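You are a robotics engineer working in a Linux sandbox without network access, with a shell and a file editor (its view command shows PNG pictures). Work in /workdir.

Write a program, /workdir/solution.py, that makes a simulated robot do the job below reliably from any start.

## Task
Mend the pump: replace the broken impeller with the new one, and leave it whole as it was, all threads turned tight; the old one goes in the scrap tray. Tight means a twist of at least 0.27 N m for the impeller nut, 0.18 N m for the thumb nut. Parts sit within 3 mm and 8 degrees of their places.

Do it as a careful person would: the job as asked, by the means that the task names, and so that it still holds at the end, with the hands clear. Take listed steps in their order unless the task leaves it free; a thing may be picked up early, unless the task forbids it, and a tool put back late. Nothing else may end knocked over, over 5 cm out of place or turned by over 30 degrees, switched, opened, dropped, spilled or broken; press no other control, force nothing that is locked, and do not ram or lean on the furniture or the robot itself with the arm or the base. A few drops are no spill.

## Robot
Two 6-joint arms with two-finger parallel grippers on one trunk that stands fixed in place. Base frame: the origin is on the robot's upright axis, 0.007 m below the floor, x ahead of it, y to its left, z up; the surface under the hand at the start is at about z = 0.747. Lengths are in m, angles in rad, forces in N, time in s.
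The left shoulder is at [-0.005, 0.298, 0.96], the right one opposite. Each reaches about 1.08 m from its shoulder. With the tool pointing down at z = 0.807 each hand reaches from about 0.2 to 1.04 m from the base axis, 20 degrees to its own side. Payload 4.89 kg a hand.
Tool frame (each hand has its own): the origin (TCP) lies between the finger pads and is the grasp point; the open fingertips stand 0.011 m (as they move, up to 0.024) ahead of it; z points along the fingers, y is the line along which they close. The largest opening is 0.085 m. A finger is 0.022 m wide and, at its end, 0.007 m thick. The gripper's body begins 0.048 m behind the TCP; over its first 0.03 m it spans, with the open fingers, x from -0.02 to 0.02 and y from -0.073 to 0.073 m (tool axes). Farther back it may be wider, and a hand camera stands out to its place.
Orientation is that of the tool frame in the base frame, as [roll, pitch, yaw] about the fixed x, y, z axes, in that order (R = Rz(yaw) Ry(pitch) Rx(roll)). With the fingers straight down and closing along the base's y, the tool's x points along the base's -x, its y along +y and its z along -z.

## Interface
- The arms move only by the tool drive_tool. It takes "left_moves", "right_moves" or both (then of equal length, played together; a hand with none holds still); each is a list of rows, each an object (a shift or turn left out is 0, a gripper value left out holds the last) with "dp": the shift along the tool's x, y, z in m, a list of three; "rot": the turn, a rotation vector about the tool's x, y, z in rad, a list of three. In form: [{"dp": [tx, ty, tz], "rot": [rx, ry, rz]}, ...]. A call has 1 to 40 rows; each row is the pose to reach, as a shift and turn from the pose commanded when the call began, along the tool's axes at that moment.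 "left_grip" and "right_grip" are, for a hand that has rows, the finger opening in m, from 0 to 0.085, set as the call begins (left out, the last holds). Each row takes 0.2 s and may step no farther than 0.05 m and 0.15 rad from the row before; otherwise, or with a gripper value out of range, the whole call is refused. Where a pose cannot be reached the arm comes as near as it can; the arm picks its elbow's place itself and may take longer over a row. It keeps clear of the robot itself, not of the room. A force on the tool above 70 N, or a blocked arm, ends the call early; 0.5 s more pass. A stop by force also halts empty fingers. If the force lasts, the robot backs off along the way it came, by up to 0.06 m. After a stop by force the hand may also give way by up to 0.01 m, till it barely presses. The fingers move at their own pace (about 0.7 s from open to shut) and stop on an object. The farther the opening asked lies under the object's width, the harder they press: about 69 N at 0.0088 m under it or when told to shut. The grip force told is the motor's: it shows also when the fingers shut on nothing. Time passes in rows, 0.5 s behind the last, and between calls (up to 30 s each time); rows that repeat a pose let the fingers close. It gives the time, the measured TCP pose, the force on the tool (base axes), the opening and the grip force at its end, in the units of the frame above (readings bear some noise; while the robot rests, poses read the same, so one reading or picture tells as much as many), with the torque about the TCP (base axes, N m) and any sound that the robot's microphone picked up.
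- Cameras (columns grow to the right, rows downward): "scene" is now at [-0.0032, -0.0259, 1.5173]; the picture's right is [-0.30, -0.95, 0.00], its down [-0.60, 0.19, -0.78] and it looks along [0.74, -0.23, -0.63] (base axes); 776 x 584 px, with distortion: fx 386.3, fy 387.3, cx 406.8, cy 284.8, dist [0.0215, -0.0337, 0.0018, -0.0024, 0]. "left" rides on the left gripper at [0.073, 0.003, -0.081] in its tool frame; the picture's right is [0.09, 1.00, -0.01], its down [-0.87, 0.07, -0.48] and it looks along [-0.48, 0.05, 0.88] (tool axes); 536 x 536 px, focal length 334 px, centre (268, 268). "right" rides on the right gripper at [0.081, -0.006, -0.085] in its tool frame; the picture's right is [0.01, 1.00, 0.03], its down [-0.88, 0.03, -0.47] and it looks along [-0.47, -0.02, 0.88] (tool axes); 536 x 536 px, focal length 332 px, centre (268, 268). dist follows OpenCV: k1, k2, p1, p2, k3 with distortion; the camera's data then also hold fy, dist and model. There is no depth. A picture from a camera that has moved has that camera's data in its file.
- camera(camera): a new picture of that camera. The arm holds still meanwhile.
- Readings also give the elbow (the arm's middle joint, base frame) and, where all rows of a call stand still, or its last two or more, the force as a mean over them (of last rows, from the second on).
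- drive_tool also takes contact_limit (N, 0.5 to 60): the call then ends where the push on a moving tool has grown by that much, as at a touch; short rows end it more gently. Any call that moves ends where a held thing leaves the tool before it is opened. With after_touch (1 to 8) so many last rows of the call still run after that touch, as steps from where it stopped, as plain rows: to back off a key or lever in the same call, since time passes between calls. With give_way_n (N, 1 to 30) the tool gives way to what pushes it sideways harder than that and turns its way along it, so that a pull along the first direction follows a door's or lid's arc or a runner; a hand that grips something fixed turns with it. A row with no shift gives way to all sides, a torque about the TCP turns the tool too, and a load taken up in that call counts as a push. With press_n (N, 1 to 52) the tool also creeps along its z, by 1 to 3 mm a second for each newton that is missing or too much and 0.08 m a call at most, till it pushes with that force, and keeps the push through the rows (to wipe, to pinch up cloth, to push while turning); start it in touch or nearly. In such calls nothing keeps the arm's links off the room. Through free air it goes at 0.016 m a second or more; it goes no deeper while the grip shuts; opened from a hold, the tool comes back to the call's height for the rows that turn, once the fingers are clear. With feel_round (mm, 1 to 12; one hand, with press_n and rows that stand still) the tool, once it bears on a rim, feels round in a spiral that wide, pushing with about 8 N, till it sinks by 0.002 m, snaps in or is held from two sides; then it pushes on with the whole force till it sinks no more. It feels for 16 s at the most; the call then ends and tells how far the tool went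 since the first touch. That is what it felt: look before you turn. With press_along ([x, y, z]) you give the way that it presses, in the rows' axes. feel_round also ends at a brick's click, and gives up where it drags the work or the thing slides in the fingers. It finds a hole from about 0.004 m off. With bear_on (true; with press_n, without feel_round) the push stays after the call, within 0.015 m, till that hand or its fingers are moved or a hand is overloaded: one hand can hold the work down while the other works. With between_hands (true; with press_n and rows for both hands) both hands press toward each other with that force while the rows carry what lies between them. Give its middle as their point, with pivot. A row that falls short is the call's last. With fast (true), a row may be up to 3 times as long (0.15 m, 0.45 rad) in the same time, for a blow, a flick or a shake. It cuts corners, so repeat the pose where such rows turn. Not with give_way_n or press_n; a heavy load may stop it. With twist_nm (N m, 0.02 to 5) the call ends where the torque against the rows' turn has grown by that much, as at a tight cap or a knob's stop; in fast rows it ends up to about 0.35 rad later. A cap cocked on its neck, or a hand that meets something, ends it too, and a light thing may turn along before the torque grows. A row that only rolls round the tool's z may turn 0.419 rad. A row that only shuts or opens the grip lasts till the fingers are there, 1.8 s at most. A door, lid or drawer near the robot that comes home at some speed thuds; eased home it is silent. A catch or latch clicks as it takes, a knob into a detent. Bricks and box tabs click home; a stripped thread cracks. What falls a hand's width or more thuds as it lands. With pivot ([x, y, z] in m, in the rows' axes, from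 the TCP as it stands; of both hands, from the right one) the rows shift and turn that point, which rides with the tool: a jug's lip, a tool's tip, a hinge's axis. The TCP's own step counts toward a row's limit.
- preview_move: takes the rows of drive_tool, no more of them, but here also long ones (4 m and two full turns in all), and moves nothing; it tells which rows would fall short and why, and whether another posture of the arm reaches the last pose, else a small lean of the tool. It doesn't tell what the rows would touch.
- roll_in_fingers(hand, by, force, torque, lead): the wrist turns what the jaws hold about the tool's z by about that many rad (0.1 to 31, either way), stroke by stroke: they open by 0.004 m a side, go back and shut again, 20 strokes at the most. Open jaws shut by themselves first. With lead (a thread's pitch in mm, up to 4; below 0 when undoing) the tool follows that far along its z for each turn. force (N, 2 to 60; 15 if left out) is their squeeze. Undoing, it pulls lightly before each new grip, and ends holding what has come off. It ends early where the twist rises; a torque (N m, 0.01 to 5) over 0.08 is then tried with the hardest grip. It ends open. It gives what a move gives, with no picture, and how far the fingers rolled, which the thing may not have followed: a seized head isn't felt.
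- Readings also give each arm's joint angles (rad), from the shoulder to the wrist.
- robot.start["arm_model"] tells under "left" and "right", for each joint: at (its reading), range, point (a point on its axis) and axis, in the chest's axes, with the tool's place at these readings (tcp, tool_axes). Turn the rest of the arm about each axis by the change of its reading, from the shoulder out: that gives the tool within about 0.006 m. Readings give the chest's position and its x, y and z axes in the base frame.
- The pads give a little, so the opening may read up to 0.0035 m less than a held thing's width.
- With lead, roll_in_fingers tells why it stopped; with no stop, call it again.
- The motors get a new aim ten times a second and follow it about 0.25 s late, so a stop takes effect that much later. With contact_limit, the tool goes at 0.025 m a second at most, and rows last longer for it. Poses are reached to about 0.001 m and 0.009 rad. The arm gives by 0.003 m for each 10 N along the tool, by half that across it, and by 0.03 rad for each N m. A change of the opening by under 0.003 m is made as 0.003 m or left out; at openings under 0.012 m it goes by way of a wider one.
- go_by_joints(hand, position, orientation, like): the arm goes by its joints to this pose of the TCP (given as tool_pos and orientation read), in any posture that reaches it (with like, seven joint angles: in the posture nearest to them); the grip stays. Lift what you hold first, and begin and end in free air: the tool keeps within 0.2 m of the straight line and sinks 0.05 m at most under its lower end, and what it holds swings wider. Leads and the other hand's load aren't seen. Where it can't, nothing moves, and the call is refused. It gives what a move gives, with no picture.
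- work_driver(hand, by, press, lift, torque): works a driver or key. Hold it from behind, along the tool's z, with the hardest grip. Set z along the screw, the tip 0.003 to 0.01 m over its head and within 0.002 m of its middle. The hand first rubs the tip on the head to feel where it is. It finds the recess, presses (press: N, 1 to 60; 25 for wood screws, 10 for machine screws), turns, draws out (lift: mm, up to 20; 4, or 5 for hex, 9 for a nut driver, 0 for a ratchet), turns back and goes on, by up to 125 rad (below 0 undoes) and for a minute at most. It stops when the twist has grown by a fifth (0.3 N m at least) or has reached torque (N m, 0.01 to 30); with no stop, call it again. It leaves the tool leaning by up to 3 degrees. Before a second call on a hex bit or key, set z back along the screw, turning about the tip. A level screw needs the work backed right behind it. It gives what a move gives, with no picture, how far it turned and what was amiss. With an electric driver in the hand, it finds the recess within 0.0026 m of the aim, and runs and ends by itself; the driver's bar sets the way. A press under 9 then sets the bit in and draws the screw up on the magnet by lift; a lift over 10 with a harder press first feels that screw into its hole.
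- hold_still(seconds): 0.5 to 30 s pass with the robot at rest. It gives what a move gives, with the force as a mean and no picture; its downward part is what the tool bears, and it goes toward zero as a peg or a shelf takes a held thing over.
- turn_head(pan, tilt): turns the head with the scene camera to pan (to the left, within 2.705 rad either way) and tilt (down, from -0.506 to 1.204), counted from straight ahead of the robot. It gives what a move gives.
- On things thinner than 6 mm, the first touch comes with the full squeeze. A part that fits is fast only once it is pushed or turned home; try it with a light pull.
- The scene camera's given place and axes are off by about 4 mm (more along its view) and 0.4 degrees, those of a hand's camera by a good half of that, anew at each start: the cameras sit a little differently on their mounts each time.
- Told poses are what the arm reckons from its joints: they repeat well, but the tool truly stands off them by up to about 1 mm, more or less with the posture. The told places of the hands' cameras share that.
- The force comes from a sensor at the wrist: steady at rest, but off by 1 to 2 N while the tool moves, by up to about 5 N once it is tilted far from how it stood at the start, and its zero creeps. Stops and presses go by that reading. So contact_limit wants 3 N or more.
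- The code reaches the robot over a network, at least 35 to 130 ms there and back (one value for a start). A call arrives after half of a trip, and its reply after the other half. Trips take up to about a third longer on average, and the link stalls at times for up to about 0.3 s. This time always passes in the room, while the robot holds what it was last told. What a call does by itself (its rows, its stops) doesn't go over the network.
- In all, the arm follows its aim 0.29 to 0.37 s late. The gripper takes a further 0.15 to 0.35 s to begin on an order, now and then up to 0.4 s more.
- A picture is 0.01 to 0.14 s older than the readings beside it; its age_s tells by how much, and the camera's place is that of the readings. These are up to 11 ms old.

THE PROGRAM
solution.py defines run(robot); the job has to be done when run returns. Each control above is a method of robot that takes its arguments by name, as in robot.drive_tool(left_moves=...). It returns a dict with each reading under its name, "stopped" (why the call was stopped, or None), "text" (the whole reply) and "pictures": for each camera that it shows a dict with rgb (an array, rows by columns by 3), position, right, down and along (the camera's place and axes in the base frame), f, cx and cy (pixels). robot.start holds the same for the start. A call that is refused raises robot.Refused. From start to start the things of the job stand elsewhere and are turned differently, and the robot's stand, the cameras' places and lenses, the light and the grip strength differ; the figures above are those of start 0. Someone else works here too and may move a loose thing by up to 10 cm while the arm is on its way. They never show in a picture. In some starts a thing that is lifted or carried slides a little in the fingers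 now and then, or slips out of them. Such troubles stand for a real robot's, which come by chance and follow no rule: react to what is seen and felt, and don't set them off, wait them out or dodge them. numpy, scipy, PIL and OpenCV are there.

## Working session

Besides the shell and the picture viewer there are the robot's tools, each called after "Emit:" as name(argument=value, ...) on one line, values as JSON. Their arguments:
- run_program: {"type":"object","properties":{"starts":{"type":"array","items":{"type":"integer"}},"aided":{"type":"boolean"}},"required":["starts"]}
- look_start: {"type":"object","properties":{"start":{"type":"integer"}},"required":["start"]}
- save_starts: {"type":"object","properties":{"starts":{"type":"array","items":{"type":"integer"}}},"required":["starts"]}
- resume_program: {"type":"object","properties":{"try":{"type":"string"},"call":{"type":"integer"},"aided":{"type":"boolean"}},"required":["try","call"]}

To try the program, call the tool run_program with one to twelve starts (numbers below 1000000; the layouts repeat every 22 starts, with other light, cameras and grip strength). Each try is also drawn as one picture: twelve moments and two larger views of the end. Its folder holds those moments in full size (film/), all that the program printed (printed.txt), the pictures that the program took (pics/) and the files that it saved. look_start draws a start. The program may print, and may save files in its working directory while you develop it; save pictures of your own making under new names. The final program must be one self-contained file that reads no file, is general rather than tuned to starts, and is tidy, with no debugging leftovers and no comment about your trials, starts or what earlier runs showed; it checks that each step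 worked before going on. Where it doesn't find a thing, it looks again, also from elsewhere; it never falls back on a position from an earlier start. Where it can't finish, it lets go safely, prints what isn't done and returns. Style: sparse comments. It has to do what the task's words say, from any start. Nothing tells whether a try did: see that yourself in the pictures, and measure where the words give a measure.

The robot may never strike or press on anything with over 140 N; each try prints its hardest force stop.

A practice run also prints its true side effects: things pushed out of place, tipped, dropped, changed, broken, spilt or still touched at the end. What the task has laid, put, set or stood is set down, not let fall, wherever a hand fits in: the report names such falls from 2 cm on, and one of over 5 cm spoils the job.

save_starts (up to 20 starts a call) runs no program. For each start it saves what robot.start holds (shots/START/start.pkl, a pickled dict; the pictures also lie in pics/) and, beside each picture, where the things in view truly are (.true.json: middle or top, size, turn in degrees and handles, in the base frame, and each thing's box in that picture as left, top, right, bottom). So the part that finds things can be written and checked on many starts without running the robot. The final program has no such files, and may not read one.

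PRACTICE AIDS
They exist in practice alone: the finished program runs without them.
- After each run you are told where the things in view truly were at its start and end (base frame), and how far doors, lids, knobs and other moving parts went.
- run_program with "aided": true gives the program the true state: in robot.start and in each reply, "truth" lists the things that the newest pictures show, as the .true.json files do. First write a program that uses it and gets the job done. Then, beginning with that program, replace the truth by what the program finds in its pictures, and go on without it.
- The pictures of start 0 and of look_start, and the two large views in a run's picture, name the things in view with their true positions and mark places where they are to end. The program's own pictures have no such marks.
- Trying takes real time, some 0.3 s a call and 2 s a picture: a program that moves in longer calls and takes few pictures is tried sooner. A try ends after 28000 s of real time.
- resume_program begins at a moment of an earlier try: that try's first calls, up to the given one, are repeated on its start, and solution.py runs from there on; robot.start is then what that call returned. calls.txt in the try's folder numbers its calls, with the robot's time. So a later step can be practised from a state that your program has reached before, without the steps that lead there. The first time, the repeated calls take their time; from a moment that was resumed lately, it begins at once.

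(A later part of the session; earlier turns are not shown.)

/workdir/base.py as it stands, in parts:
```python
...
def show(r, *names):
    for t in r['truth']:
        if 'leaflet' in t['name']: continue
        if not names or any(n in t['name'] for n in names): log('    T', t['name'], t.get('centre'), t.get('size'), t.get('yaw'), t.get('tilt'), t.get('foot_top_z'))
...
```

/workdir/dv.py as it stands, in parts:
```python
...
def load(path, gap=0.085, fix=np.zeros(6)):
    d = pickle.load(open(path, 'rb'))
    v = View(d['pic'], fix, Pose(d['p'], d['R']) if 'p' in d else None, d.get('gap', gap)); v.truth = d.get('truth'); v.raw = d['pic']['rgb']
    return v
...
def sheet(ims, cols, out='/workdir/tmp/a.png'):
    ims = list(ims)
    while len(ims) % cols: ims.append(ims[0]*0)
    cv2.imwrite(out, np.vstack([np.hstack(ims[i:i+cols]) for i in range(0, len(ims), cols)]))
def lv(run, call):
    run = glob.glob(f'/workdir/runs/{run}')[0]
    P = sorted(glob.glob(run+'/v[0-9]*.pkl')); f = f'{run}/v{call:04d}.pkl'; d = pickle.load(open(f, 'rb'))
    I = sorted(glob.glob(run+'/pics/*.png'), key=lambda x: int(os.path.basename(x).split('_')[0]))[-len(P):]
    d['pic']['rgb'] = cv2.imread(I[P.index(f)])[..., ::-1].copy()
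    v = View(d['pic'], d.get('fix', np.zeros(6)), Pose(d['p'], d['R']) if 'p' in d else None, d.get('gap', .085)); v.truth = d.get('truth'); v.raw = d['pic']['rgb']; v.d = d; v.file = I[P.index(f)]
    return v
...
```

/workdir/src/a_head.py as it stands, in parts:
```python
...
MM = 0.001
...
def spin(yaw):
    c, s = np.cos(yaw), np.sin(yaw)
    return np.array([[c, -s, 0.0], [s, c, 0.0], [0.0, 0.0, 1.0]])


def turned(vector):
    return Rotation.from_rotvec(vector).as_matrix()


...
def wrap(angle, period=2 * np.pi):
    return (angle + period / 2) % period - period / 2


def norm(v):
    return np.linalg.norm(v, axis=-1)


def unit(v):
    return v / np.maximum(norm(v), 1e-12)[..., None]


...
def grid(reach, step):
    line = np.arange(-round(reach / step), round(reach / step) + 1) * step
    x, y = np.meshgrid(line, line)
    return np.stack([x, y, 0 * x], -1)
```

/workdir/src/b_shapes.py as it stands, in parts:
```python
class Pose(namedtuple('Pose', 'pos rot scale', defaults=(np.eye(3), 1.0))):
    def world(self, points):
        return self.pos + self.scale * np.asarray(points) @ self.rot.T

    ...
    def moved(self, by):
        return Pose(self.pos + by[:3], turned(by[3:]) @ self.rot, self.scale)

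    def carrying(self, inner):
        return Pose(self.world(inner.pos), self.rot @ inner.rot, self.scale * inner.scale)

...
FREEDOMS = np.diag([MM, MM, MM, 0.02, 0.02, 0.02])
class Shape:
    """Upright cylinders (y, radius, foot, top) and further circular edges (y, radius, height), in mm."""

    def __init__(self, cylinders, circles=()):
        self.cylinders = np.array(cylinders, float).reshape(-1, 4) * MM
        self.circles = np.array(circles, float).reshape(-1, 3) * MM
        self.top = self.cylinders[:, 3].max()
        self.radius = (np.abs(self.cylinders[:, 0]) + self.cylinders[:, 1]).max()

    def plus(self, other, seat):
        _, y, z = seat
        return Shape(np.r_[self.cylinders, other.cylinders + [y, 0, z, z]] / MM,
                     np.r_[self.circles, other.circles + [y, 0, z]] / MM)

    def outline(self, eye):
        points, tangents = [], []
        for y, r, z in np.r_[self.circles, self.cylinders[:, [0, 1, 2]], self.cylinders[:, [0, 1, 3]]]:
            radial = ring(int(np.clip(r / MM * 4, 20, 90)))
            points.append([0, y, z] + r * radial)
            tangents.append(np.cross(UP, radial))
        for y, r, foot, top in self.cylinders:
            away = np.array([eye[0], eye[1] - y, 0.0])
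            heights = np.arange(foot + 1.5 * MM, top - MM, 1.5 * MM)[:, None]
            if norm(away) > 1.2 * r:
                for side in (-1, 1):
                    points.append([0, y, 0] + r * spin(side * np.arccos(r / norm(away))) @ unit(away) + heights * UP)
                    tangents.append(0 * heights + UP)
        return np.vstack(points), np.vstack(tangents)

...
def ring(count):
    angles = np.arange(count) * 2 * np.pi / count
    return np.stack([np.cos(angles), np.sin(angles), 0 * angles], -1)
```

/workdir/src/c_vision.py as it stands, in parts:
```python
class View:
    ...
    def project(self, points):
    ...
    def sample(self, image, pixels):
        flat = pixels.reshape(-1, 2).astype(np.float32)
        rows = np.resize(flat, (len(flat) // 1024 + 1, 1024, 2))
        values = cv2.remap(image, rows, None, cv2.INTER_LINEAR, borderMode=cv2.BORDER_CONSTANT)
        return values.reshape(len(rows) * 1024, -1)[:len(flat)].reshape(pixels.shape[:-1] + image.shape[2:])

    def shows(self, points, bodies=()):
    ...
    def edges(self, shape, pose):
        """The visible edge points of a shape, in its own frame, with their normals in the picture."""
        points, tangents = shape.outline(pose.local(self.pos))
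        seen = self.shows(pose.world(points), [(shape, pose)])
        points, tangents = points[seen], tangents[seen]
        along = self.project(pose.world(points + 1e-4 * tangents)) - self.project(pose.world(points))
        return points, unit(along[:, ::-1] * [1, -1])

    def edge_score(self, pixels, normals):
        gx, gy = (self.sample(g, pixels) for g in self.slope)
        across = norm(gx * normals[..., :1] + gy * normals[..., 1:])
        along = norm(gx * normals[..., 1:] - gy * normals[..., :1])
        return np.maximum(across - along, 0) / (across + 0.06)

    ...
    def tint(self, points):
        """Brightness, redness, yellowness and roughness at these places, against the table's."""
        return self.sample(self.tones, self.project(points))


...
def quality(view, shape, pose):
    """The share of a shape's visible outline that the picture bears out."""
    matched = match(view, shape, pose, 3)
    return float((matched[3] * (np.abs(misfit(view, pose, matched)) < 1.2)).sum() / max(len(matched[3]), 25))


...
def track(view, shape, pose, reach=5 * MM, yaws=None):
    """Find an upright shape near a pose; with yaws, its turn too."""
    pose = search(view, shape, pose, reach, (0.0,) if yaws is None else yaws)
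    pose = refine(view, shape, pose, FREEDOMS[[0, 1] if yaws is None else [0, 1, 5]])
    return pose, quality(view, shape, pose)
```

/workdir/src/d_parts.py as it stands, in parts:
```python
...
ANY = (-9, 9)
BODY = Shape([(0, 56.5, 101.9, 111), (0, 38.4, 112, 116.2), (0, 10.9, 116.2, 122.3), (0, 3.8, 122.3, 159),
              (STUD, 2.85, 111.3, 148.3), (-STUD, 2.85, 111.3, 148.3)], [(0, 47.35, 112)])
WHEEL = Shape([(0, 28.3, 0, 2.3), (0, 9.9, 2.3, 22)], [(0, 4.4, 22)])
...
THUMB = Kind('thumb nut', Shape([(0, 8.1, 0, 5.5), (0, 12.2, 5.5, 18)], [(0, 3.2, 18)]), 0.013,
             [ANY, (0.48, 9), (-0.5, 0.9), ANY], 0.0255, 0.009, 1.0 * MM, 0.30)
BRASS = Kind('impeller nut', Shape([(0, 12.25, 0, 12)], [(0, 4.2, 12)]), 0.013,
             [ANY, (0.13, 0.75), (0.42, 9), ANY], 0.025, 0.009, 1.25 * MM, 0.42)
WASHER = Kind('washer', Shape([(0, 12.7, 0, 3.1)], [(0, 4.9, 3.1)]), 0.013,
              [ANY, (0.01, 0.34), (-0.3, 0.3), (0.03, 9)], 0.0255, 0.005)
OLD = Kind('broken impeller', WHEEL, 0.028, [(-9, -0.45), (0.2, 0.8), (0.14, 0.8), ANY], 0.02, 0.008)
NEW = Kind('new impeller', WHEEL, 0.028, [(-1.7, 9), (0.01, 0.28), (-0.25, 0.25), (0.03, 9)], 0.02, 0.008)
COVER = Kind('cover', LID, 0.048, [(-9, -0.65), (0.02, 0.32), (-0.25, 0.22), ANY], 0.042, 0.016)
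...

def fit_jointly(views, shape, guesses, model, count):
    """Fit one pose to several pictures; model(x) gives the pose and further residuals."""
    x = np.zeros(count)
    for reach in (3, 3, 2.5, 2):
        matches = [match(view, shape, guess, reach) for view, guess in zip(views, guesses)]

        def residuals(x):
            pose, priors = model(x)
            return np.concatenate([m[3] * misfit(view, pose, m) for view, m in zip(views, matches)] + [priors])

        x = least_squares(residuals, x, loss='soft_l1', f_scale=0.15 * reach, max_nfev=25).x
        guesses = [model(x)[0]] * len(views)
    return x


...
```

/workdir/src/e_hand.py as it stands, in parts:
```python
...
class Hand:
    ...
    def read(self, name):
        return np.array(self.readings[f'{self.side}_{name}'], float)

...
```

View /workdir/tmp/a.png

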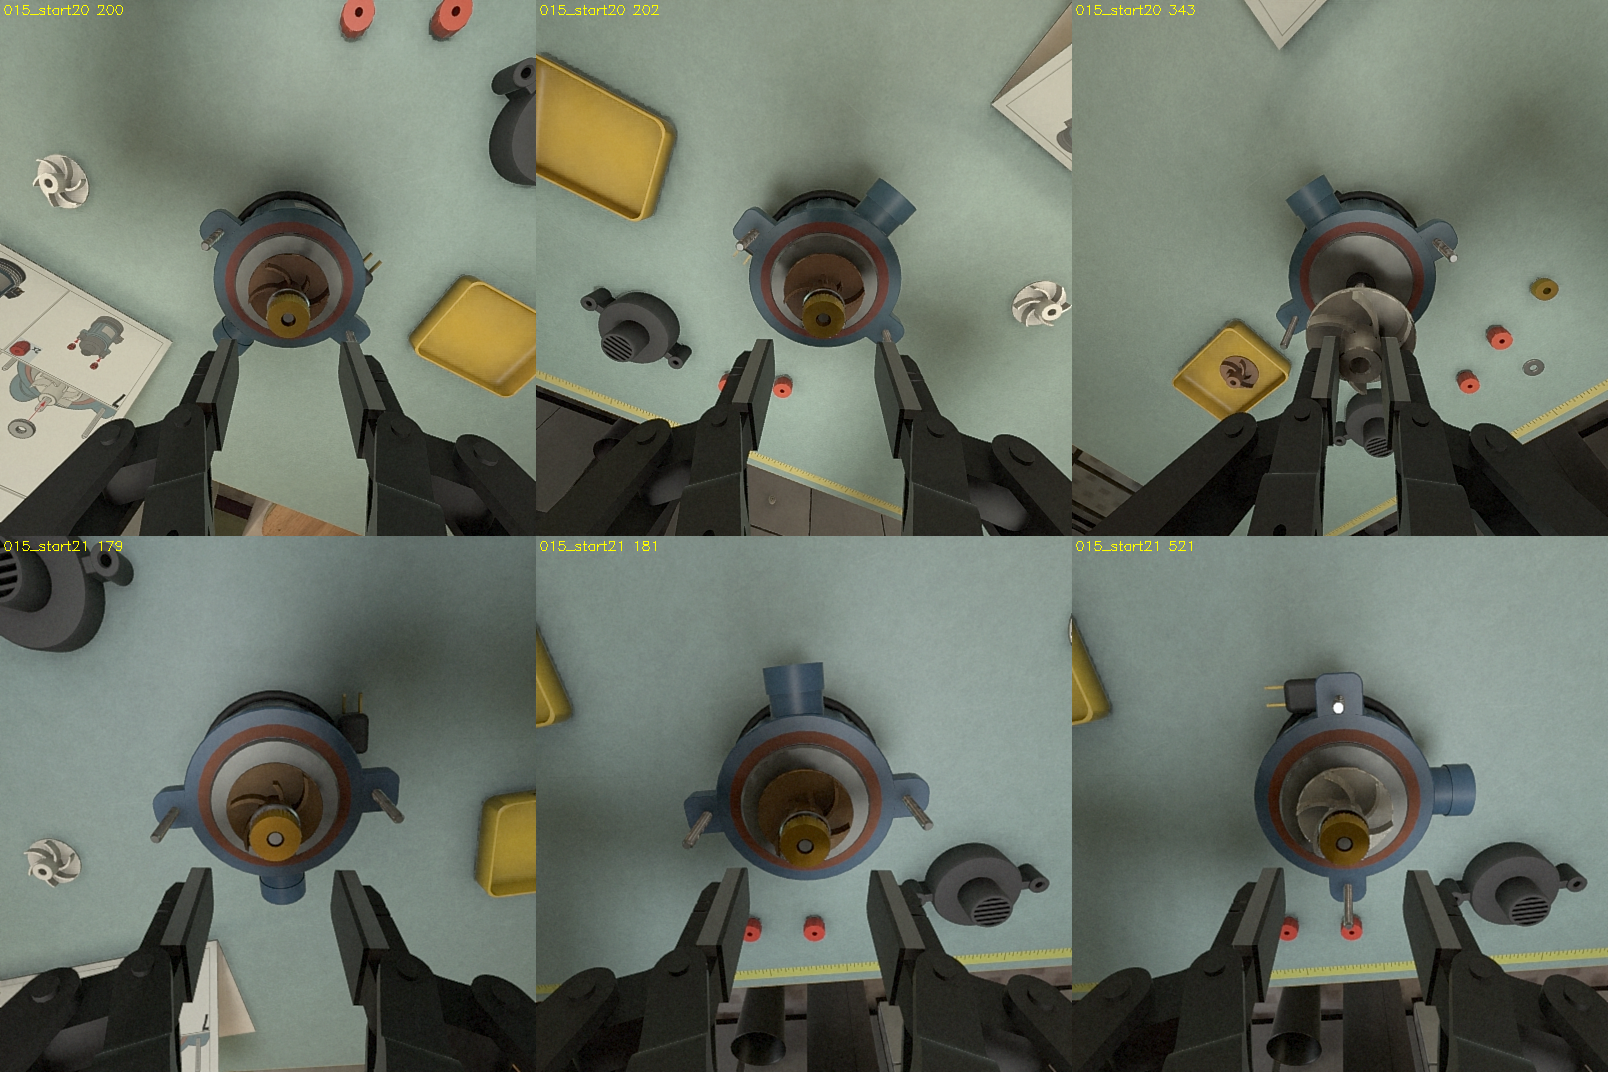

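```bash
cd /workdir && cat > t1.py <<'E'
from dv import *
for r,c in (('015_start21',55),('015_start21',358),('015_start21',521),('015_start20',732)):
    v=lv(r,c); print(r,c)
    for t in v.truth: print('  ',{k:x for k,x in t.items() if k!='box'})
ims=[]
for r,st,cs in (('015_start21',4,(179,181)),('015_start20',4,(200,202)),('015_start0',4,(162,164))):
    S=pickle.load(open(f'runs/{r}/state{st}.pkl','rb')); P=Pose(*S['pump'])
    for c in cs:
        v=lv(r,c); g=grid(0.1,0.0004)+[0,0,0.111]
        im=v.sample(v.raw.astype(np.float32),v.project(P.world(g)))[...,::-1]
        im=np.clip(255*(im/255)**0.7,0,255).astype(np.uint8).copy()
        for k in range(0,501,25): im[k,::4]=255; im[::4,k]=255
        ims.append(im)
sheet(ims,3)
E
python3 t1.py | cut -c1-260
```

```text
015_start21 55
   {'name': 'spare sump pump', 'centre': [0.798, 0.045, 0.809], 'size': [0.152, 0.142, 0.158], 'yaw': -88.0, 'tilt': 0, 'foot_top_z': [0.73, 0.888]}
   {'name': 'new impeller', 'centre': [0.891, -0.199, 0.741], 'size': [0.056, 0.053, 0.022], 'yaw': -117.0, 'tilt': 0, 'foot_top_z': [0.73, 0.752]}
   {'name': 'intake cover', 'centre': [0.789, 0.044, 0.868], 'size': [0.144, 0.092, 0.053], 'yaw': -88.0, 'tilt': 0, 'foot_top_z': [0.842, 0.895]}
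   {'name': 'impeller nut', 'centre': [0.788, 0.044, 0.883], 'size': [0.025, 0.025, 0.012], 'yaw': -88.0, 'tilt': 0, 'foot_top_z': [0.877, 0.889]}
   {'name': 'thumb nut', 'centre': [0.786, 0.106, 0.877], 'size': [0.026, 0.026, 0.018], 'yaw': 96.0, 'tilt': 0, 'foot_top_z': [0.868, 0.886]}
   {'name': 'thumb nut', 'centre': [0.79, -0.017, 0.877], 'size': [0.026, 0.026, 0.018], 'yaw': 160.0, 'tilt': 0, 'foot_top_z': [0.868, 0.886]}
   {'name': 'scrap', 'top': [0.883, 0.32, 0.734], 'size': [0.131, 0.102], 'yaw': -84.0}
   {'name': 'scrap tray', 'centre': [0.883, 0.32, 0.743], 'size': [0.138, 0.107, 0.027], 'yaw': -84.0, 'tilt': 0, 'foot_top_z': [0.73, 0.757]}
015_start21 358
   {'name': 'spare sump pump', 'centre': [0.798, 0.044, 0.809], 'size': [0.152, 0.142, 0.158], 'yaw': -88.0, 'tilt': 0, 'foot_top_z': [0.73, 0.888]}
   {'name': 'shaft seal', 'centre': [0.788, 0.044, 0.849], 'size': [0.022, 0.022, 0.006], 'yaw': -88.0, 'tilt': 0, 'foot_top_z': [0.846, 0.852]}
   {'name': 'new impeller', 'centre': [0.789, 0.044, 0.923], 'size': [0.056, 0.053, 0.022], 'yaw': 125.0, 'tilt': 0, 'foot_top_z': [0.912, 0.934]}
   {'name': 'impeller washer', 'centre': [0.566, 0.209, 0.731], 'size': [0.026, 0.026, 0.003], 'yaw': -14.0, 'tilt': 0, 'foot_top_z': [0.73, 0.733]}
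   {'name': 'intake cover', 'centre': [0.644, -0.127, 0.756], 'size': [0.144, 0.092, 0.053], 'yaw': -83.0, 'tilt': 0, 'foot_top_z': [0.73, 0.783]}
   {'name': 'impeller nut', 'centre': [0.636, 0.18, 0.736], 'size': [0.025, 0.025, 0.012], 'yaw': -42.0, 'tilt': 0, 'foot_top_z': [0.73, 0.742]}
   {'name': 'thumb nut', 'centre': [0.588, 0.045, 0.739], 'size': [0.026, 0.026, 0.018], 'yaw': 136.0, 'tilt': 0, 'foot_top_z': [0.73, 0.748]}
   {'name': 'thumb nut', 'centre': [0.591, 0.12, 0.739], 'size': [0.026, 0.026, 0.018], 'yaw': -151.0, 'tilt': 0, 'foot_top_z': [0.73, 0.748]}
   {'name': 'broken impeller', 'centre': [0.877, 0.313, 0.745], 'size': [0.056, 0.053, 0.022], 'yaw': -14.0, 'tilt': 0, 'foot_top_z': [0.734, 0.756]}
   {'name': 'scrap', 'top': [0.883, 0.32, 0.734], 'size': [0.131, 0.102], 'yaw': -84.0}
   {'name': 'scrap tray', 'centre': [0.883, 0.32, 0.743], 'size': [0.138, 0.107, 0.027], 'yaw': -84.0, 'tilt': 0, 'foot_top_z': [0.73, 0.757]}
   {'name': 'sump pump leaflet', 'centre': [1.136, -0.211, 0.854], 'size': [0.393, 0.18, 0.248], 'yaw': -79.0, 'tilt': 0, 'foot_top_z': [0.73, 0.978]}
015_start21 521
   {'name': 'spare sump pump', 'centre': [0.788, 0.034, 0.809], 'size': [0.152, 0.142, 0.158], 'yaw': 180.0, 'tilt': 0, 'foot_top_z': [0.73, 0.888]}
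   {'name': 'shaft seal', 'centre': [0.788, 0.044, 0.849], 'size': [0.022, 0.022, 0.006], 'yaw': 178.0, 'tilt': 0, 'foot_top_z': [0.846, 0.852]}
   {'name': 'new impeller', 'centre': [0.788, 0.044, 0.863], 'size': [0.056, 0.053, 0.022], 'yaw': 30.0, 'tilt': 0, 'foot_top_z': [0.852, 0.874]}
   {'name': 'impeller washer', 'centre': [0.788, 0.045, 0.875], 'size': [0.026, 0.026, 0.003], 'yaw': 129.0, 'tilt': 0, 'foot_top_z': [0.874, 0.877]}
   {'name': 'intake cover', 'centre': [0.644, -0.127, 0.756], 'size': [0.144, 0.092, 0.053], 'yaw': -83.0, 'tilt': 0, 'foot_top_z': [0.73, 0.783]}
   {'name': 'impeller nut', 'centre': [0.788, 0.044, 0.883], 'size': [0.025, 0.025, 0.012], 'yaw': 157.0, 'tilt': 0, 'foot_top_z': [0.877, 0.888]}
   {'name': 'thumb nut', 'centre': [0.588, 0.045, 0.739], 'size': [0.026, 0.026, 0.018], 'yaw': 136.0, 'tilt': 0, 'foot_top_z': [0.73, 0.748]}
   {'name': 'thumb nut', 'centre': [0.591, 0.12, 0.739], 'size': [0.026, 0.026, 0.018], 'yaw': -151.0, 'tilt': 0, 'foot_top_z': [0.73, 0.748]}
   {'name': 'broken impeller', 'centre': [0.877, 0.313, 0.745], 'size': [0.056, 0.053, 0.022], 'yaw': -14.0, 'tilt': 0, 'foot_top_z': [0.734, 0.756]}
   {'name': 'scrap', 'top': [0.883, 0.32, 0.734], 'size': [0.131, 0.102], 'yaw': -84.0}
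   {'name': 'scrap tray', 'centre': [0.883, 0.32, 0.743], 'size': [0.138, 0.107, 0.027], 'yaw': -84.0, 'tilt': 0, 'foot_top_z': [0.73, 0.757]}
   {'name': 'sump pump leaflet', 'centre': [1.136, -0.211, 0.854], 'size': [0.393, 0.18, 0.248], 'yaw': -79.0, 'tilt': 0, 'foot_top_z': [0.73, 0.978]}
015_start20 732
   {'name': 'spare sump pump', 'centre': [0.911, -0.238, 0.821], 'size': [0.151, 0.141, 0.157], 'yaw': -115.0, 'tilt': 0, 'foot_top_z': [0.742, 0.899]}
   {'name': 'new impeller', 'centre': [0.902, -0.233, 0.874], 'size': [0.055, 0.053, 0.022], 'yaw': 80.0, 'tilt': 0, 'foot_top_z': [0.863, 0.885]}
   {'name': 'impeller washer', 'centre': [0.902, -0.233, 0.886], 'size': [0.026, 0.026, 0.003], 'yaw': -168.0, 'tilt': 0, 'foot_top_z': [0.885, 0.888]}
   {'name': 'intake cover', 'centre': [0.902, -0.234, 0.879], 'size': [0.143, 0.091, 0.053], 'yaw': -115.0, 'tilt': 0, 'foot_top_z': [0.853, 0.906]}
   {'name': 'impeller nut', 'centre': [0.902, -0.233, 0.894], 'size': [0.025, 0.025, 0.012], 'yaw': 142.0, 'tilt': 0, 'foot_top_z': [0.888, 0.9]}
   {'name': 'thumb nut', 'centre': [0.927, -0.178, 0.888], 'size': [0.026, 0.026, 0.018], 'yaw': 18.0, 'tilt': 0, 'foot_top_z': [0.879, 0.897]}
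   {'name': 'thumb nut', 'centre': [0.876, -0.289, 0.888], 'size': [0.026, 0.026, 0.018], 'yaw': -112.0, 'tilt': 0, 'foot_top_z': [0.879, 0.897]}
   {'name': 'broken impeller', 'centre': [0.883, -0.008, 0.757], 'size': [0.055, 0.053, 0.022], 'yaw': -59.0, 'tilt': 0, 'foot_top_z': [0.746, 0.768]}
   {'name': 'scrap', 'top': [0.89, -0.007, 0.746], 'size': [0.133, 0.099], 'yaw': -102.0}
   {'name': 'scrap tray', 'centre': [0.89, -0.007, 0.755], 'size': [0.14, 0.105, 0.025], 'yaw': -102.0, 'tilt': 0, 'foot_top_z': [0.742, 0.767]}
   {'name': 'sump pump leaflet', 'centre': [1.037, -0.583, 0.869], 'size': [0.402, 0.184, 0.254], 'yaw': -109.0, 'tilt': 0, 'foot_top_z': [0.742, 0.996]}
```

View /workdir/tmp/a.png

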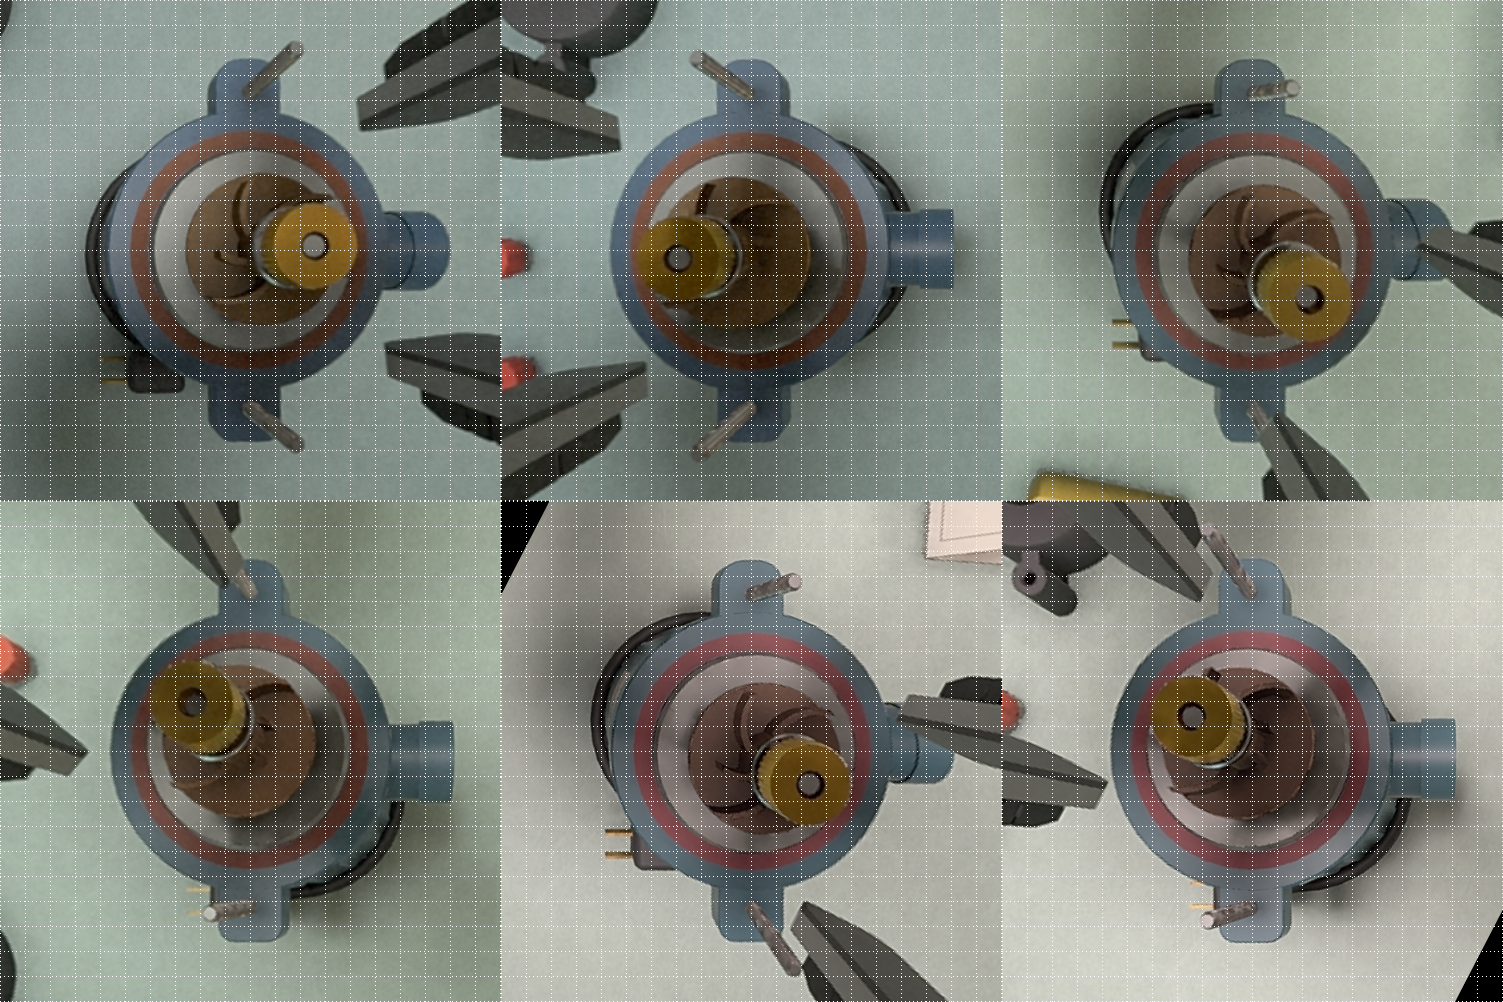

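```bash
cd /workdir && cat x2.py; for s in 24 2; do echo == $s; grep -v '^# view' runs/017_start$s/log.txt | awk '/take_off|held/{f=1} f' | grep -n 'sunk\|held\|lower\|pump \|seat' | cut -c1-190 | head -24; done
```

```text
def _tr(job, name='thumb'):
    job.hand.view()
    P = [t for t in _LAST['truth'] if 'spare' in t['name']]
    return [(t['yaw'], t['foot_top_z'][0]) for t in _LAST['truth'] if name in t['name']], P and P[0]['yaw']
def _run(robot):
    job = Job(robot); job.survey(); h = job.hand
    for yaw in (0.0, 0.7):
        rot = facing(yaw * h.sense, 0.8)
        job.travel(h, job.pump.pos + 0.05 * UP - 0.15 * rot[:, 2], rot, 0.085); h.view()
    h.go(h.aim.pos + 0.1 * UP)
    part = job.thumbs[1]
    job.take_off(part)
    job.put_on(part)
    note('X on', _tr(job))
    job.start_thread(part)
    note('X started', _tr(job))
    job.run_down(part, tip_length(.025) + .009 * job.pump.scale)
    note('X seat', _tr(job))
    job.regrip(part, -2.0); h.rest(); zero = h.read('ft_torque')[2]; h.grip(0)
    for i in range(40):
        h.work(h.aim.pos, 0.06); a = h.read('ft_torque')[2]; h.rest(); b = h.read('ft_torque')[2]
        note('X', h.roll, a, b, zero, h.read('ft_force'), h.gap, _tr(job) if i % 2 == 0 else '')
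        if b > 1.1: break
    job.withdraw(h)
    note('X end', _tr(job))
== 24
39:# held thumb nut [0.000,0.000,32.9] seen [1.17,-0.205,-0.002] 0.000 q 0.829
42:# pump [732.6,100.1,730.8] 3.57 moved [-0.119,0.094,0.000] q 0.713 [[0.118,0.061],[-0.010,-0.199]]
43:# held thumb nut [0.000,0.000,32.9] seen [1.70,0.181,-0.000] 0.000 q 0.872
44:# held thumb nut [0.000,0.000,32.9] seen [1.07,-0.091,0.000] 0.000 q 0.930
48:87 241s t=157.1 put_on.lower.go l p=[0.7353,0.0398,0.9105] e=[3,-3,0] z=[1,1] roll=-2.89 F=[1.3,-1.0,0.1] Tz=0.0 g=0.0235 gf=51.8
50:# sunk -1.61 [0.000,0.000,0.000]
55:92 250s t=162.3 put_on.lower.go l p=[0.7357,0.0401,0.9104] e=[-1,-3,0] z=[1,1] roll=-2.89 F=[0.9,-0.9,0.4] Tz=0.01 g=0.0235 gf=51.3
57:# sunk -1.51 [0.900,0.000,0.000]
59:94 256s t=164.9 put_on.lower.go l p=[0.7356,0.0403,0.9106] e=[1,-6,0] z=[1,1] roll=-2.89 F=[1.0,-0.7,-0.1] Tz=0.0 g=0.0235 gf=52.4
61:# sunk -1.71 [0.450,0.779,0.000]
66:99 267s t=170.1 put_on.lower.go l p=[0.7337,0.0411,0.9115] e=[-10,-1,0] z=[3,0] roll=-2.89 F=[0.2,0.2,0.3] Tz=0.01 g=0.0235 gf=52.3
68:# sunk -2.61 [-0.450,0.779,0.000]
71:102 274s t=173.4 put_on.lower.go l p=[0.7341,0.0401,0.9118] e=[0,0,0] z=[-4,-1] roll=-2.90 F=[0.4,0.0,0.3] Tz=0.01 g=0.0235 gf=52.3
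73:# sunk -2.91 [-0.900,0.000,0.000]
78:107 282s t=178.7 put_on.lower.go l p=[0.7354,0.0391,0.9106] e=[6,-1,0] z=[-4,-1] roll=-2.90 F=[1.1,0.3,0.2] Tz=0.0 g=0.0235 gf=52.5
80:# sunk -1.71 [-0.450,-0.779,0.000]
84:111 289s t=183.1 put_on.lower.go l p=[0.7355,0.0393,0.9102] e=[0,-2,0] z=[4,-1] roll=-2.90 F=[0.4,-0.1,0.1] Tz=0.0 g=0.0235 gf=51.6
86:# sunk -1.31 [0.450,-0.779,0.000]
91:116 297s t=188.4 put_on.lower.go l p=[0.7371,0.0399,0.9111] e=[0,0,0] z=[6,0] roll=-2.89 F=[0.3,-0.2,0.2] Tz=0.01 g=0.0235 gf=51.7
93:# sunk -2.21 [1.80,0.000,0.000]
95:118 302s t=190.9 put_on.lower.go l p=[0.7369,0.0403,0.911] e=[3,-8,0] z=[-3,0] roll=-2.90 F=[0.0,-0.8,0.5] Tz=-0.01 g=0.0235 gf=51.5
97:# sunk -2.11 [1.46,1.06,0.000]
101:122 308s t=195.1 put_on.lower.go l p=[0.7354,0.0418,0.9118] e=[-1,0,0] z=[6,0] roll=-2.89 F=[0.6,0.2,0.2] Tz=0.0 g=0.0235 gf=52.1
103:# sunk -2.91 [0.556,1.71,0.000]
== 2
44:# held thumb nut [-0.065,0.000,32.4] seen [1.44,-0.017,-0.000] -0.000 q 0.986
47:# pump [729.2,99.5,731.2] 6.07 moved [-3.64,-1.15,0.000] q 0.782 [[0.089,0.015],[-0.257,0.286]]
48:# held thumb nut [-0.065,0.000,32.4] seen [0.988,0.029,0.000] -0.000 q 0.946
49:# held thumb nut [-0.065,0.000,32.4] seen [1.18,0.032,-0.000] -0.000 q 0.973
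51:90 232s t=148.8 put_on.lower.go l p=[0.7353,0.0383,0.9069] e=[-3,-1,0] z=[-3,-4] roll=-2.90 F=[0.6,0.4,-0.2] Tz=-0.01 g=0.0237 gf=43.5
53:# sunk 2.12 [0.000,0.000,0.000]
55:92 239s t=151.8 put_on.lower.go l p=[0.7364,0.0384,0.907] e=[-2,0,0] z=[0,4] roll=-2.91 F=[1.4,-0.3,-0.3] Tz=0.02 g=0.0237 gf=42.4
57:# sunk 2.02 [0.900,0.000,0.000]
60:95 247s t=155.7 put_on.lower.go l p=[0.7363,0.0386,0.9069] e=[0,-5,0] z=[3,1] roll=-2.90 F=[0.4,-0.3,0.1] Tz=-0.01 g=0.0237 gf=42.8
62:# sunk 2.12 [0.450,0.779,0.000]
64:97 252s t=158.2 put_on.lower.go l p=[0.7353,0.0391,0.9102] e=[1,-1,0] z=[-5,-4] roll=-2.90 F=[1.1,-0.8,0.4] Tz=0.0 g=0.0237 gf=42.3
66:# sunk -1.18 [-0.450,0.779,0.000]
71:102 262s t=163.7 put_on.lower.go l p=[0.7356,0.0378,0.9071] e=[5,-5,0] z=[-2,4] roll=-2.90 F=[0.3,-0.2,0.9] Tz=-0.01 g=0.0237 gf=42.2
73:# sunk 1.92 [-0.900,0.000,0.000]
75:104 268s t=166.4 put_on.lower.go l p=[0.7353,0.0375,0.9071] e=[-1,-2,0] z=[-3,4] roll=-2.90 F=[0.0,-0.3,0.5] Tz=0.02 g=0.0237 gf=42.5
77:# sunk 1.92 [-0.450,-0.779,0.000]
79:106 274s t=169.4 put_on.lower.go l p=[0.7363,0.0375,0.9071] e=[0,-2,0] z=[-2,-3] roll=-2.90 F=[0.4,-0.4,0.4] Tz=-0.01 g=0.0237 gf=42.8
81:# sunk 1.92 [0.450,-0.779,0.000]
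83:108 281s t=172.5 put_on.lower.go l p=[0.7371,0.0379,0.907] e=[-3,-6,0] z=[-4,-2] roll=-2.91 F=[0.4,-0.3,-0.3] Tz=0.0 g=0.0237 gf=41.9
85:# sunk 2.02 [1.80,0.000,0.000]
90:113 290s t=177.6 put_on.lower.go l p=[0.7368,0.0397,0.9102] e=[-2,0,0] z=[3,5] roll=-2.91 F=[0.2,-0.5,0.3] Tz=0.01 g=0.0237 gf=42.4
92:# sunk -1.18 [1.46,1.06,0.000]
97:118 299s t=183.0 put_on.lower.go l p=[0.7364,0.0399,0.9072] e=[0,1,0] z=[-4,-2] roll=-2.90 F=[0.8,-0.7,0.2] Tz=0.02 g=0.0237 gf=42.3
99:# sunk 1.82 [0.556,1.71,0.000]
```

```bash
cd /workdir && for r in 015_start20 015_start21 015_start2; do echo == $r; awk '/put_on.lower/{l=$0} /^# pump/{p=$3 " " $4} /^# held/{h=$0} /^# sunk/{if($4=="[0.000,0.000,0.000]")print p, h; split(l,a," "); print "   ",$3,a[6],a[7],a[8],a[9],a[10]}' runs/$r/log.txt | head -26; done; grep '^# X' runs/017_start2/log.txt | cut -c1-150 | head -30;  grep '^# X' runs/017_start15/log.txt | cut -c1-150 | head -22
```

```text
== 015_start20
[850.1,-255.4,742.5] -24.1 # held new impeller [-0.666,0.000,37.9] seen [0.011,-0.106,-0.000] -0.000 q 0.816
    1.98 p=[0.8493,-0.2544,0.9355] e=[1,1,0] z=[2,4] roll=0.99 F=[0.2,-1.2,1.1]
    1.88 p=[0.8507,-0.2551,0.9356] e=[-2,-2,0] z=[-2,-4] roll=1.00 F=[-0.3,-0.9,0.8]
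    1.98 p=[0.8499,-0.2541,0.9355] e=[-2,-3,0] z=[-1,-5] roll=1.00 F=[0.1,-0.8,0.7]
    2.68 p=[0.8496,-0.2545,0.9348] e=[6,-5,0] z=[-1,-5] roll=1.00 F=[0.4,-1.3,0.1]
    2.68 p=[0.8491,-0.2545,0.9348] e=[4,0,0] z=[-1,-5] roll=1.00 F=[0.4,-0.8,-0.2]
    11.2 p=[0.8498,-0.2555,0.9263] e=[8,1,0] z=[-1,-5] roll=1.00 F=[0.4,-0.6,0.6]
[850.0,-255.4,742.5] -24.1 # held washer [0.131,0.000,24.0] seen [0.370,-0.384,0.001] -0.000 q 0.880
    11.1 p=[0.8503,-0.2555,0.9125] e=[3,0,-2] z=[4,-3] roll=1.00 F=[-0.2,-1.0,0.4]
[850.1,-255.7,742.5] -24.4 # held impeller nut [-0.229,0.000,26.8] seen [0.642,-0.079,-0.003] -0.000 q 0.838
    2.78 p=[0.8505,-0.2556,0.9236] e=[1,1,0] z=[0,-2] roll=-2.90 F=[-0.3,-0.8,0.5]
[850.5,-256.0,742.5] -24.4 # held cover [0.578,-0.055,59.4] seen [0.441,-0.031,-0.000] 0.040 q 0.715
    11.2 p=[0.8509,-0.2564,0.9372] e=[-1,-4,-4] z=[1,-2] roll=0.46 F=[-0.3,-0.3,-0.8]
[850.8,-256.0,742.5] -24.5 # held thumb nut [0.237,0.000,32.6] seen [-0.593,0.033,0.002] -0.000 q 0.919
    0.607 p=[0.8757,-0.2002,0.921] e=[-2,-5,0] z=[-4,-1] roll=-2.90 F=[-0.4,0.1,0.3]
    -0.393 p=[0.8772,-0.1999,0.922] e=[0,-2,0] z=[-2,8] roll=-2.91 F=[0.2,-0.7,0.4]
    0.507 p=[0.8762,-0.1992,0.9211] e=[-2,-1,0] z=[-4,-1] roll=-2.90 F=[0.0,-0.6,0.5]
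    3.01 p=[0.8756,-0.1994,0.9186] e=[-2,-1,0] z=[-7,-1] roll=-2.90 F=[0.2,-0.7,0.4]
[851.4,-254.9,742.5] -24.6 # held thumb nut [0.855,0.000,32.4] seen [-0.248,0.025,0.001] 0.000 q 0.963
    -0.295 p=[0.8252,-0.3112,0.9217] e=[2,-2,0] z=[4,-3] roll=-2.90 F=[-0.3,-0.4,1.2]
    -1.09 p=[0.8262,-0.3105,0.9225] e=[2,0,0] z=[7,6] roll=-2.90 F=[-0.6,-0.1,1.1]
    0.205 p=[0.8249,-0.3103,0.9212] e=[-3,-1,0] z=[-4,-3] roll=-2.90 F=[0.1,-0.8,1.0]
    2.61 p=[0.8241,-0.3108,0.9188] e=[-1,-8,0] z=[3,0] roll=-2.90 F=[-0.3,-2.7,-3.0]
== 015_start21
[789.5,43.9,730.2] 1.81 # held new impeller [0.086,0.000,38.4] seen [-0.634,-0.280,-0.002] -0.000 q 0.732
    11.0 p=[0.7898,0.0442,0.9161] e=[3,3,1] z=[-2,0] roll=0.99 F=[0.0,0.2,0.1]
[789.5,44.1,730.2] 2.01 # held washer [0.326,0.000,24.2] seen [0.458,0.323,-0.000] -0.000 q 0.896
    1.82 p=[0.7894,0.0436,0.9111] e=[-2,-3,0] z=[1,3] roll=0.99 F=[0.0,-0.4,0.8]
    2.32 p=[0.7899,0.0431,0.9106] e=[-3,-6,0] z=[-1,-2] roll=0.99 F=[0.0,-0.2,-0.2]
    0.719 p=[0.79,0.0453,0.9122] e=[1,3,0] z=[-3,3] roll=1.00 F=[0.3,0.2,0.6]
    1.92 p=[0.7893,0.044,0.911] e=[1,-5,0] z=[9,-3] roll=1.00 F=[0.2,-0.6,0.5]
    2.32 p=[0.7892,0.0433,0.9106] e=[5,-5,0] z=[2,-2] roll=0.99 F=[0.1,-1.0,0.0]
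    10.7 p=[0.7893,0.0432,0.9022] e=[1,5,-1] z=[2,0] roll=0.99 F=[-0.1,0.4,-0.2]
[789.6,44.1,730.2] 2.05 # held impeller nut [0.309,0.000,26.7] seen [-1.26,0.296,0.001] -0.000 q 0.845
    5.22 p=[0.7891,0.0442,0.9102] e=[-3,1,0] z=[-2,1] roll=-2.90 F=[-0.2,0.3,0.6]
[788.7,44.3,730.2] 3.80 # held cover [0.022,-0.165,59.6] seen [0.142,-0.014,-0.000] 0.078 q 0.736
    11.0 p=[0.7889,0.0442,0.9267] e=[2,-2,3] z=[2,-3] roll=-0.38 F=[-0.1,0.0,-0.6]
[788.7,43.6,730.2] 3.89 # held thumb nut [-0.069,-0.000,33.0] seen [-0.909,0.018,-0.001] 0.000 q 0.892
    9.65 p=[0.7846,0.1054,0.9014] e=[2,-2,16] z=[2,-2] roll=-2.90 F=[-0.3,0.3,2.6]
== 015_start2
[731.4,100.3,731.2] -0.062 # held new impeller [-0.423,0.000,37.9] seen [-0.409,0.286,0.000] 0.000 q 0.796
    10.5 p=[0.7315,0.1004,0.9143] e=[1,-3,4] z=[-4,1] roll=1.00 F=[0.7,-0.3,0.1]
[731.4,100.5,731.2] -1.33 # held washer [0.439,-0.000,23.9] seen [-0.304,0.306,-0.000] 0.000 q 0.912
    11.0 p=[0.7322,0.1003,0.8998] e=[6,3,0] z=[6,0] roll=1.00 F=[0.8,0.0,-0.2]
[731.1,100.5,731.2] 0.249 # held impeller nut [-0.027,-0.000,27.0] seen [0.003,-0.178,-0.000] -0.000 q 0.850
    5.23 p=[0.7314,0.1003,0.9087] e=[2,-3,0] z=[3,5] roll=-2.91 F=[0.6,-0.1,-0.7]
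# X on [[[-82.0,0.863],[115.0,0.869]],-82.0]
# X started [[[-82.0,0.863],[143.0,0.867]],-82.0]
# X seat [[[-82.0,0.863],[107.0,0.863]],-82.0]
# X -1.95 0.150 0.110 0.000 [0.000,-0.100,0.600] 0.024 [[[-82.0,0.863],[104.0,0.863]],-82.0]
# X -1.88 0.140 0.110 0.000 [-0.100,0.100,1.000] 0.024 
# X -1.83 0.230 0.170 0.000 [-0.100,-0.300,0.600] 0.024 [[[-82.0,0.863],[98.0,0.863]],-82.0]
# X -1.77 0.310 0.170 0.000 [-0.700,0.200,0.300] 0.024 
# X -1.71 0.320 0.210 0.000 [-0.400,-0.900,0.600] 0.024 [[[-82.0,0.863],[91.0,0.863]],-82.0]
# X -1.65 0.390 0.230 0.000 [-0.700,-0.400,0.600] 0.024 
# X -1.59 0.410 0.290 0.000 [-0.100,-0.600,0.100] 0.024 [[[-82.0,0.863],[84.0,0.863]],-82.0]
# X -1.53 0.430 0.250 0.000 [-0.100,0.100,0.100] 0.024 
# X -1.48 0.450 0.340 0.000 [-0.300,-0.800,1.10] 0.024 [[[-82.0,0.863],[78.0,0.863]],-82.0]
# X -1.41 0.340 0.240 0.000 [-3.00,1.40,1.40] 0.024 
# X -1.36 0.390 0.260 0.000 [-5.80,2.60,1.60] 0.024 [[[-86.0,0.864],[71.0,0.863]],-86.0]
# X -1.29 0.320 0.290 0.000 [-6.10,4.90,1.60] 0.024 
# X -1.23 0.330 0.240 0.000 [-6.60,5.00,1.60] 0.024 [[[-92.0,0.866],[64.0,0.863]],-92.0]
# X -1.18 0.360 0.360 0.000 [-7.00,5.00,3.50] 0.024 
# X -1.11 0.360 0.380 0.000 [-8.10,5.70,3.50] 0.024 [[[-97.0,0.867],[58.0,0.863]],-97.0]
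# X -1.06 0.380 0.390 0.000 [-8.20,6.00,4.30] 0.024 
# X -0.993 0.350 0.380 0.000 [-7.20,6.10,4.10] 0.024 [[[-100.0,0.868],[54.0,0.863]],-100.0]
# X -0.939 0.350 0.340 0.000 [-7.30,5.10,3.40] 0.024 
# X -0.871 0.340 0.330 0.000 [-6.40,5.30,3.90] 0.023 [[[-103.0,0.868],[50.0,0.863]],-103.0]
```

```bash
cd /workdir && python3 - <<'E'
import re
p='src/b_shapes.py'; s=open(p).read()
s=s.replace('''    """Upright cylinders (y, radius, foot, top) and further circular edges (y, radius, height), in mm."""

    def __init__(self, cylinders, circles=()):
''','''    """Upright cylinders (y, radius, foot, top), circular edges (y, radius, height) and straight edges, in mm."""

    def __init__(self, cylinders, circles=(), lines=()):
''')
s=s.replace('''        self.top = self''','''        self.lines = np.array(lines, float).reshape(-1, 2, 3) * MM
        self.top = self''')
s=s.replace('''other.circles + [y, 0, z]] / MM)''','''other.circles + [y, 0, z]] / MM, self.lines / MM)''')
s=s.replace('''        return np.vstack(points), np.vstack(tangents)''','''        for start, end in self.lines:
            points.append(np.linspace(start, end, 12))
            tangents.append(np.tile(unit(end - start), (12, 1)))
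        return np.vstack(points), np.vstack(tangents)''')
open(p,'w').write(s)
p='src/d_parts.py'; s=open(p).read()
s=s.replace('''BODY = Shape(''','''EARS = [[(x, side * y, 111) for x, y in edge] for side in (-1, 1) for edge in
        (((-12.4, 58), (-12.4, 70)), ((-6, 76.3), (6, 76.3)), ((12.4, 58), (12.4, 70)))]
BODY = Shape(''')
s=s.replace('''[(0, 47.35, 112)])''','''[(0, 47.35, 112)], EARS)''')
s=s.replace('''def fit_jointly(''','''def pump_turn(views, shape, poses):
    """The turn of these poses of the pump that fits its ears and its outlet best, and how well the ears show."""
    def ears(turn):
        scores = []
        for view, pose in zip(views, poses):
            pose = pose.turned(turn)
            points, normals = view.edges(shape, pose)
            outer = norm(points[:, :2]) > 0.058
            scores += list(view.edge_score(view.project(pose.world(points[outer])), normals[outer]))
        return sum(scores) / max(len(scores), 40)

    def outlet(turn):
        spots = [pose.turned(turn).world([0.074, 0, 0.103] + 0.004 * ring(6)) for pose in poses]
        return sum(view.tint(spot)[view.shows(spot), 0].sum() for view, spot in zip(views, spots))

    clear, turn = max((ears(turn), turn) for turn in np.radians(np.arange(-90, 90, 1.5)))
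    return turn + np.pi * (outlet(turn + np.pi) < outlet(turn) - 2), clear


def fit_jointly(''')
open(p,'w').write(s)
p='src/a_head.py'; s=open(p).read()
p='src/b_shapes.py'; s=open(p).read()
s=s.replace('''    def carrying(''','''    def turned(self, yaw):
        return self._replace(rot=spin(yaw) @ self.rot)

    def carrying(''')
open(p,'w').write(s)
E
cat > t2.py <<'E'
from dv import *
import re, time
def shp(mount):
    s=BODY
    for k,seat in mount: s=s.plus(k.shape,np.array(seat)*MM)
    return s
C=(COVER,(0,0,112)); T1=(THUMB,(0,62.5,138.3)); T2=(THUMB,(0,-62.5,138.3)); W=(OLD,(0,0,122.3)); B=(BRASS,(0,0,147.4))
for r,items in (('015_start21',[(55,[C,T1,T2]),(158,[C]),(179,[W,B]),(356,[]),(444,[W]),(519,[W,B]),(534,[W,B])]),('015_start20',[(51,[C,T1,T2]),(177,[C]),(200,[W,B]),(343,[]),(507,[W,B]),(543,[C])]),('015_start2',[(161,[W,B]),(212,[W]),(299,[]),(570,[W,B]),(750,[W,B]),(926,[W,B])]),('015_start0',[(29,[C,T1,T2]),(162,[W,B]),(241,[W])])):
    S=pickle.load(open(f'runs/{r}/state4.pkl','rb')); P=Pose(*S['pump'])
    for c,m in items:
        vs=[lv(r,c),lv(r,c+2)]; s=shp(m); t0=time.time()
        for v in vs:
            if v.d['load']: v.blockers=[([k for k in (THUMB,BRASS,WASHER,NEW,COVER) if k.name==v.d['load']][0].shape,v.tool.carrying(Pose(*v.d['held'])))]
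        g=[track(v,s,P,0.012)[0] for v in vs]; t1=time.time()
        turn,clear=pump_turn(vs,s,g); t2=time.time()
        def outlet(turn):
            spots = [pose.turned(turn).world([0.074, 0, 0.103] + 0.004 * ring(6)) for pose in g]
            return sum(view.tint(spot)[view.shows(spot), 0].sum() for view, spot in zip(vs, spots))
        o=(outlet(turn),outlet(turn+np.pi))
        g=[track(v,s,x.turned(turn),2*MM,[0])[0] for v,x in zip(vs,g)]
        free=FREEDOMS[[0,1,5]]; b=g[0]
        pose=b.moved(fit_jointly(vs,s,g,lambda x:(b.moved(x@free),0.1*x),3)@free)
        ty=[t['yaw'] for t in vs[0].truth if 'spare' in t['name']][0]
        print(r,c,'yaw %.1f true %.0f clear %.2f q %.2f'%(np.degrees(pose.yaw),np.degrees(wrap(np.radians(ty+90))),clear,np.mean([quality(v,s,pose) for v in vs])),np.round(o,1),np.round(pose.pos/MM,1),'%.1f %.1f'%(t1-t0,t2-t1))
E
python3 t2.py
```

```text
015_start21 55 yaw 1.9 true 2 clear 0.58 q 0.68 [-1.6 -0.1] [789.5  43.7 730.2] 0.2 1.4
015_start21 158 yaw 2.1 true 2 clear 0.54 q 0.73 [-10.1  -2.8] [790.2  44.1 730.2] 0.1 1.0
015_start21 179 yaw 1.8 true 2 clear 0.57 q 0.89 [-9.8 -1.6] [789.4  44.2 730.2] 0.1 0.8
015_start21 356 yaw 1.7 true 2 clear 0.51 q 0.83 [-8.7 -0.8] [789.5  43.9 730.2] 0.1 0.6
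015_start21 444 yaw 2.0 true 2 clear 0.53 q 0.76 [-4.  -0.3] [789.6  44.1 730.2] 0.1 0.8
015_start21 519 yaw 89.4 true -90 clear 0.52 q 0.84 [-6.3 -5.5] [788.8  44.4 730.2] 0.1 0.8
015_start21 534 yaw 89.7 true -90 clear 0.48 q 0.78 [-6.6 -5.2] [788.8  44.3 730.2] 0.1 0.9
015_start20 51 yaw -24.4 true -24 clear 0.59 q 0.79 [-5.2 -0.6] [ 849.5 -255.7  742.5] 0.1 1.3
015_start20 177 yaw -24.2 true -24 clear 0.57 q 0.75 [-7.9 -6.8] [ 850.  -255.5  742.5] 0.1 1.0
015_start20 200 yaw -23.9 true -24 clear 0.50 q 0.84 [-3.5 -1.9] [ 850.1 -255.6  742.5] 0.1 0.8
015_start20 343 yaw -24.1 true -24 clear 0.47 q 0.83 [-3.2 -2.8] [ 850.  -255.4  742.5] 0.1 0.6
015_start20 507 yaw -24.2 true -24 clear 0.51 q 0.86 [-2.4 -3.3] [ 850.5 -255.9  742.5] 0.1 0.9
015_start20 543 yaw -24.5 true -24 clear 0.54 q 0.76 [-5.6 -1.5] [ 850.7 -256.   742.5] 0.1 1.0
015_start2 161 yaw 3.0 true 3 clear 0.56 q 0.89 [-11.2  -2.3] [731.6 100.9 731.2] 0.1 0.9
015_start2 212 yaw 17.9 true 18 clear 0.56 q 0.81 [-13.8  -0.6] [731.3 100.5 731.2] 0.1 0.8
015_start2 299 yaw 17.9 true 18 clear 0.49 q 0.86 [-12.4  -0.7] [731.3 100.4 731.2] 0.1 0.6
015_start2 570 yaw 153.6 true 154 clear 0.52 q 0.88 [-14.9  -2.8] [730.9 100.4 731.2] 0.1 0.8
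015_start2 750 yaw 65.4 true 66 clear 0.48 q 0.86 [-14.3  -0.2] [730.1 100.3 731.2] 0.1 0.8
015_start2 926 yaw 71.4 true 71 clear 0.47 q 0.86 [-13.5  -0.2] [730.2 106.5 731.2] 0.1 0.9
015_start0 29 yaw -13.9 true -14 clear 0.61 q 0.71 [-5.1 -3. ] [ 784.7 -293.2  746.3] 0.2 1.4
015_start0 162 yaw -13.7 true -14 clear 0.54 q 0.90 [-8.1 -3. ] [ 784.8 -293.2  746.3] 0.1 0.9
015_start0 241 yaw -13.7 true -14 clear 0.52 q 0.82 [-3.7 -3.9] [ 784.9 -293.   746.3] 0.1 0.7
```

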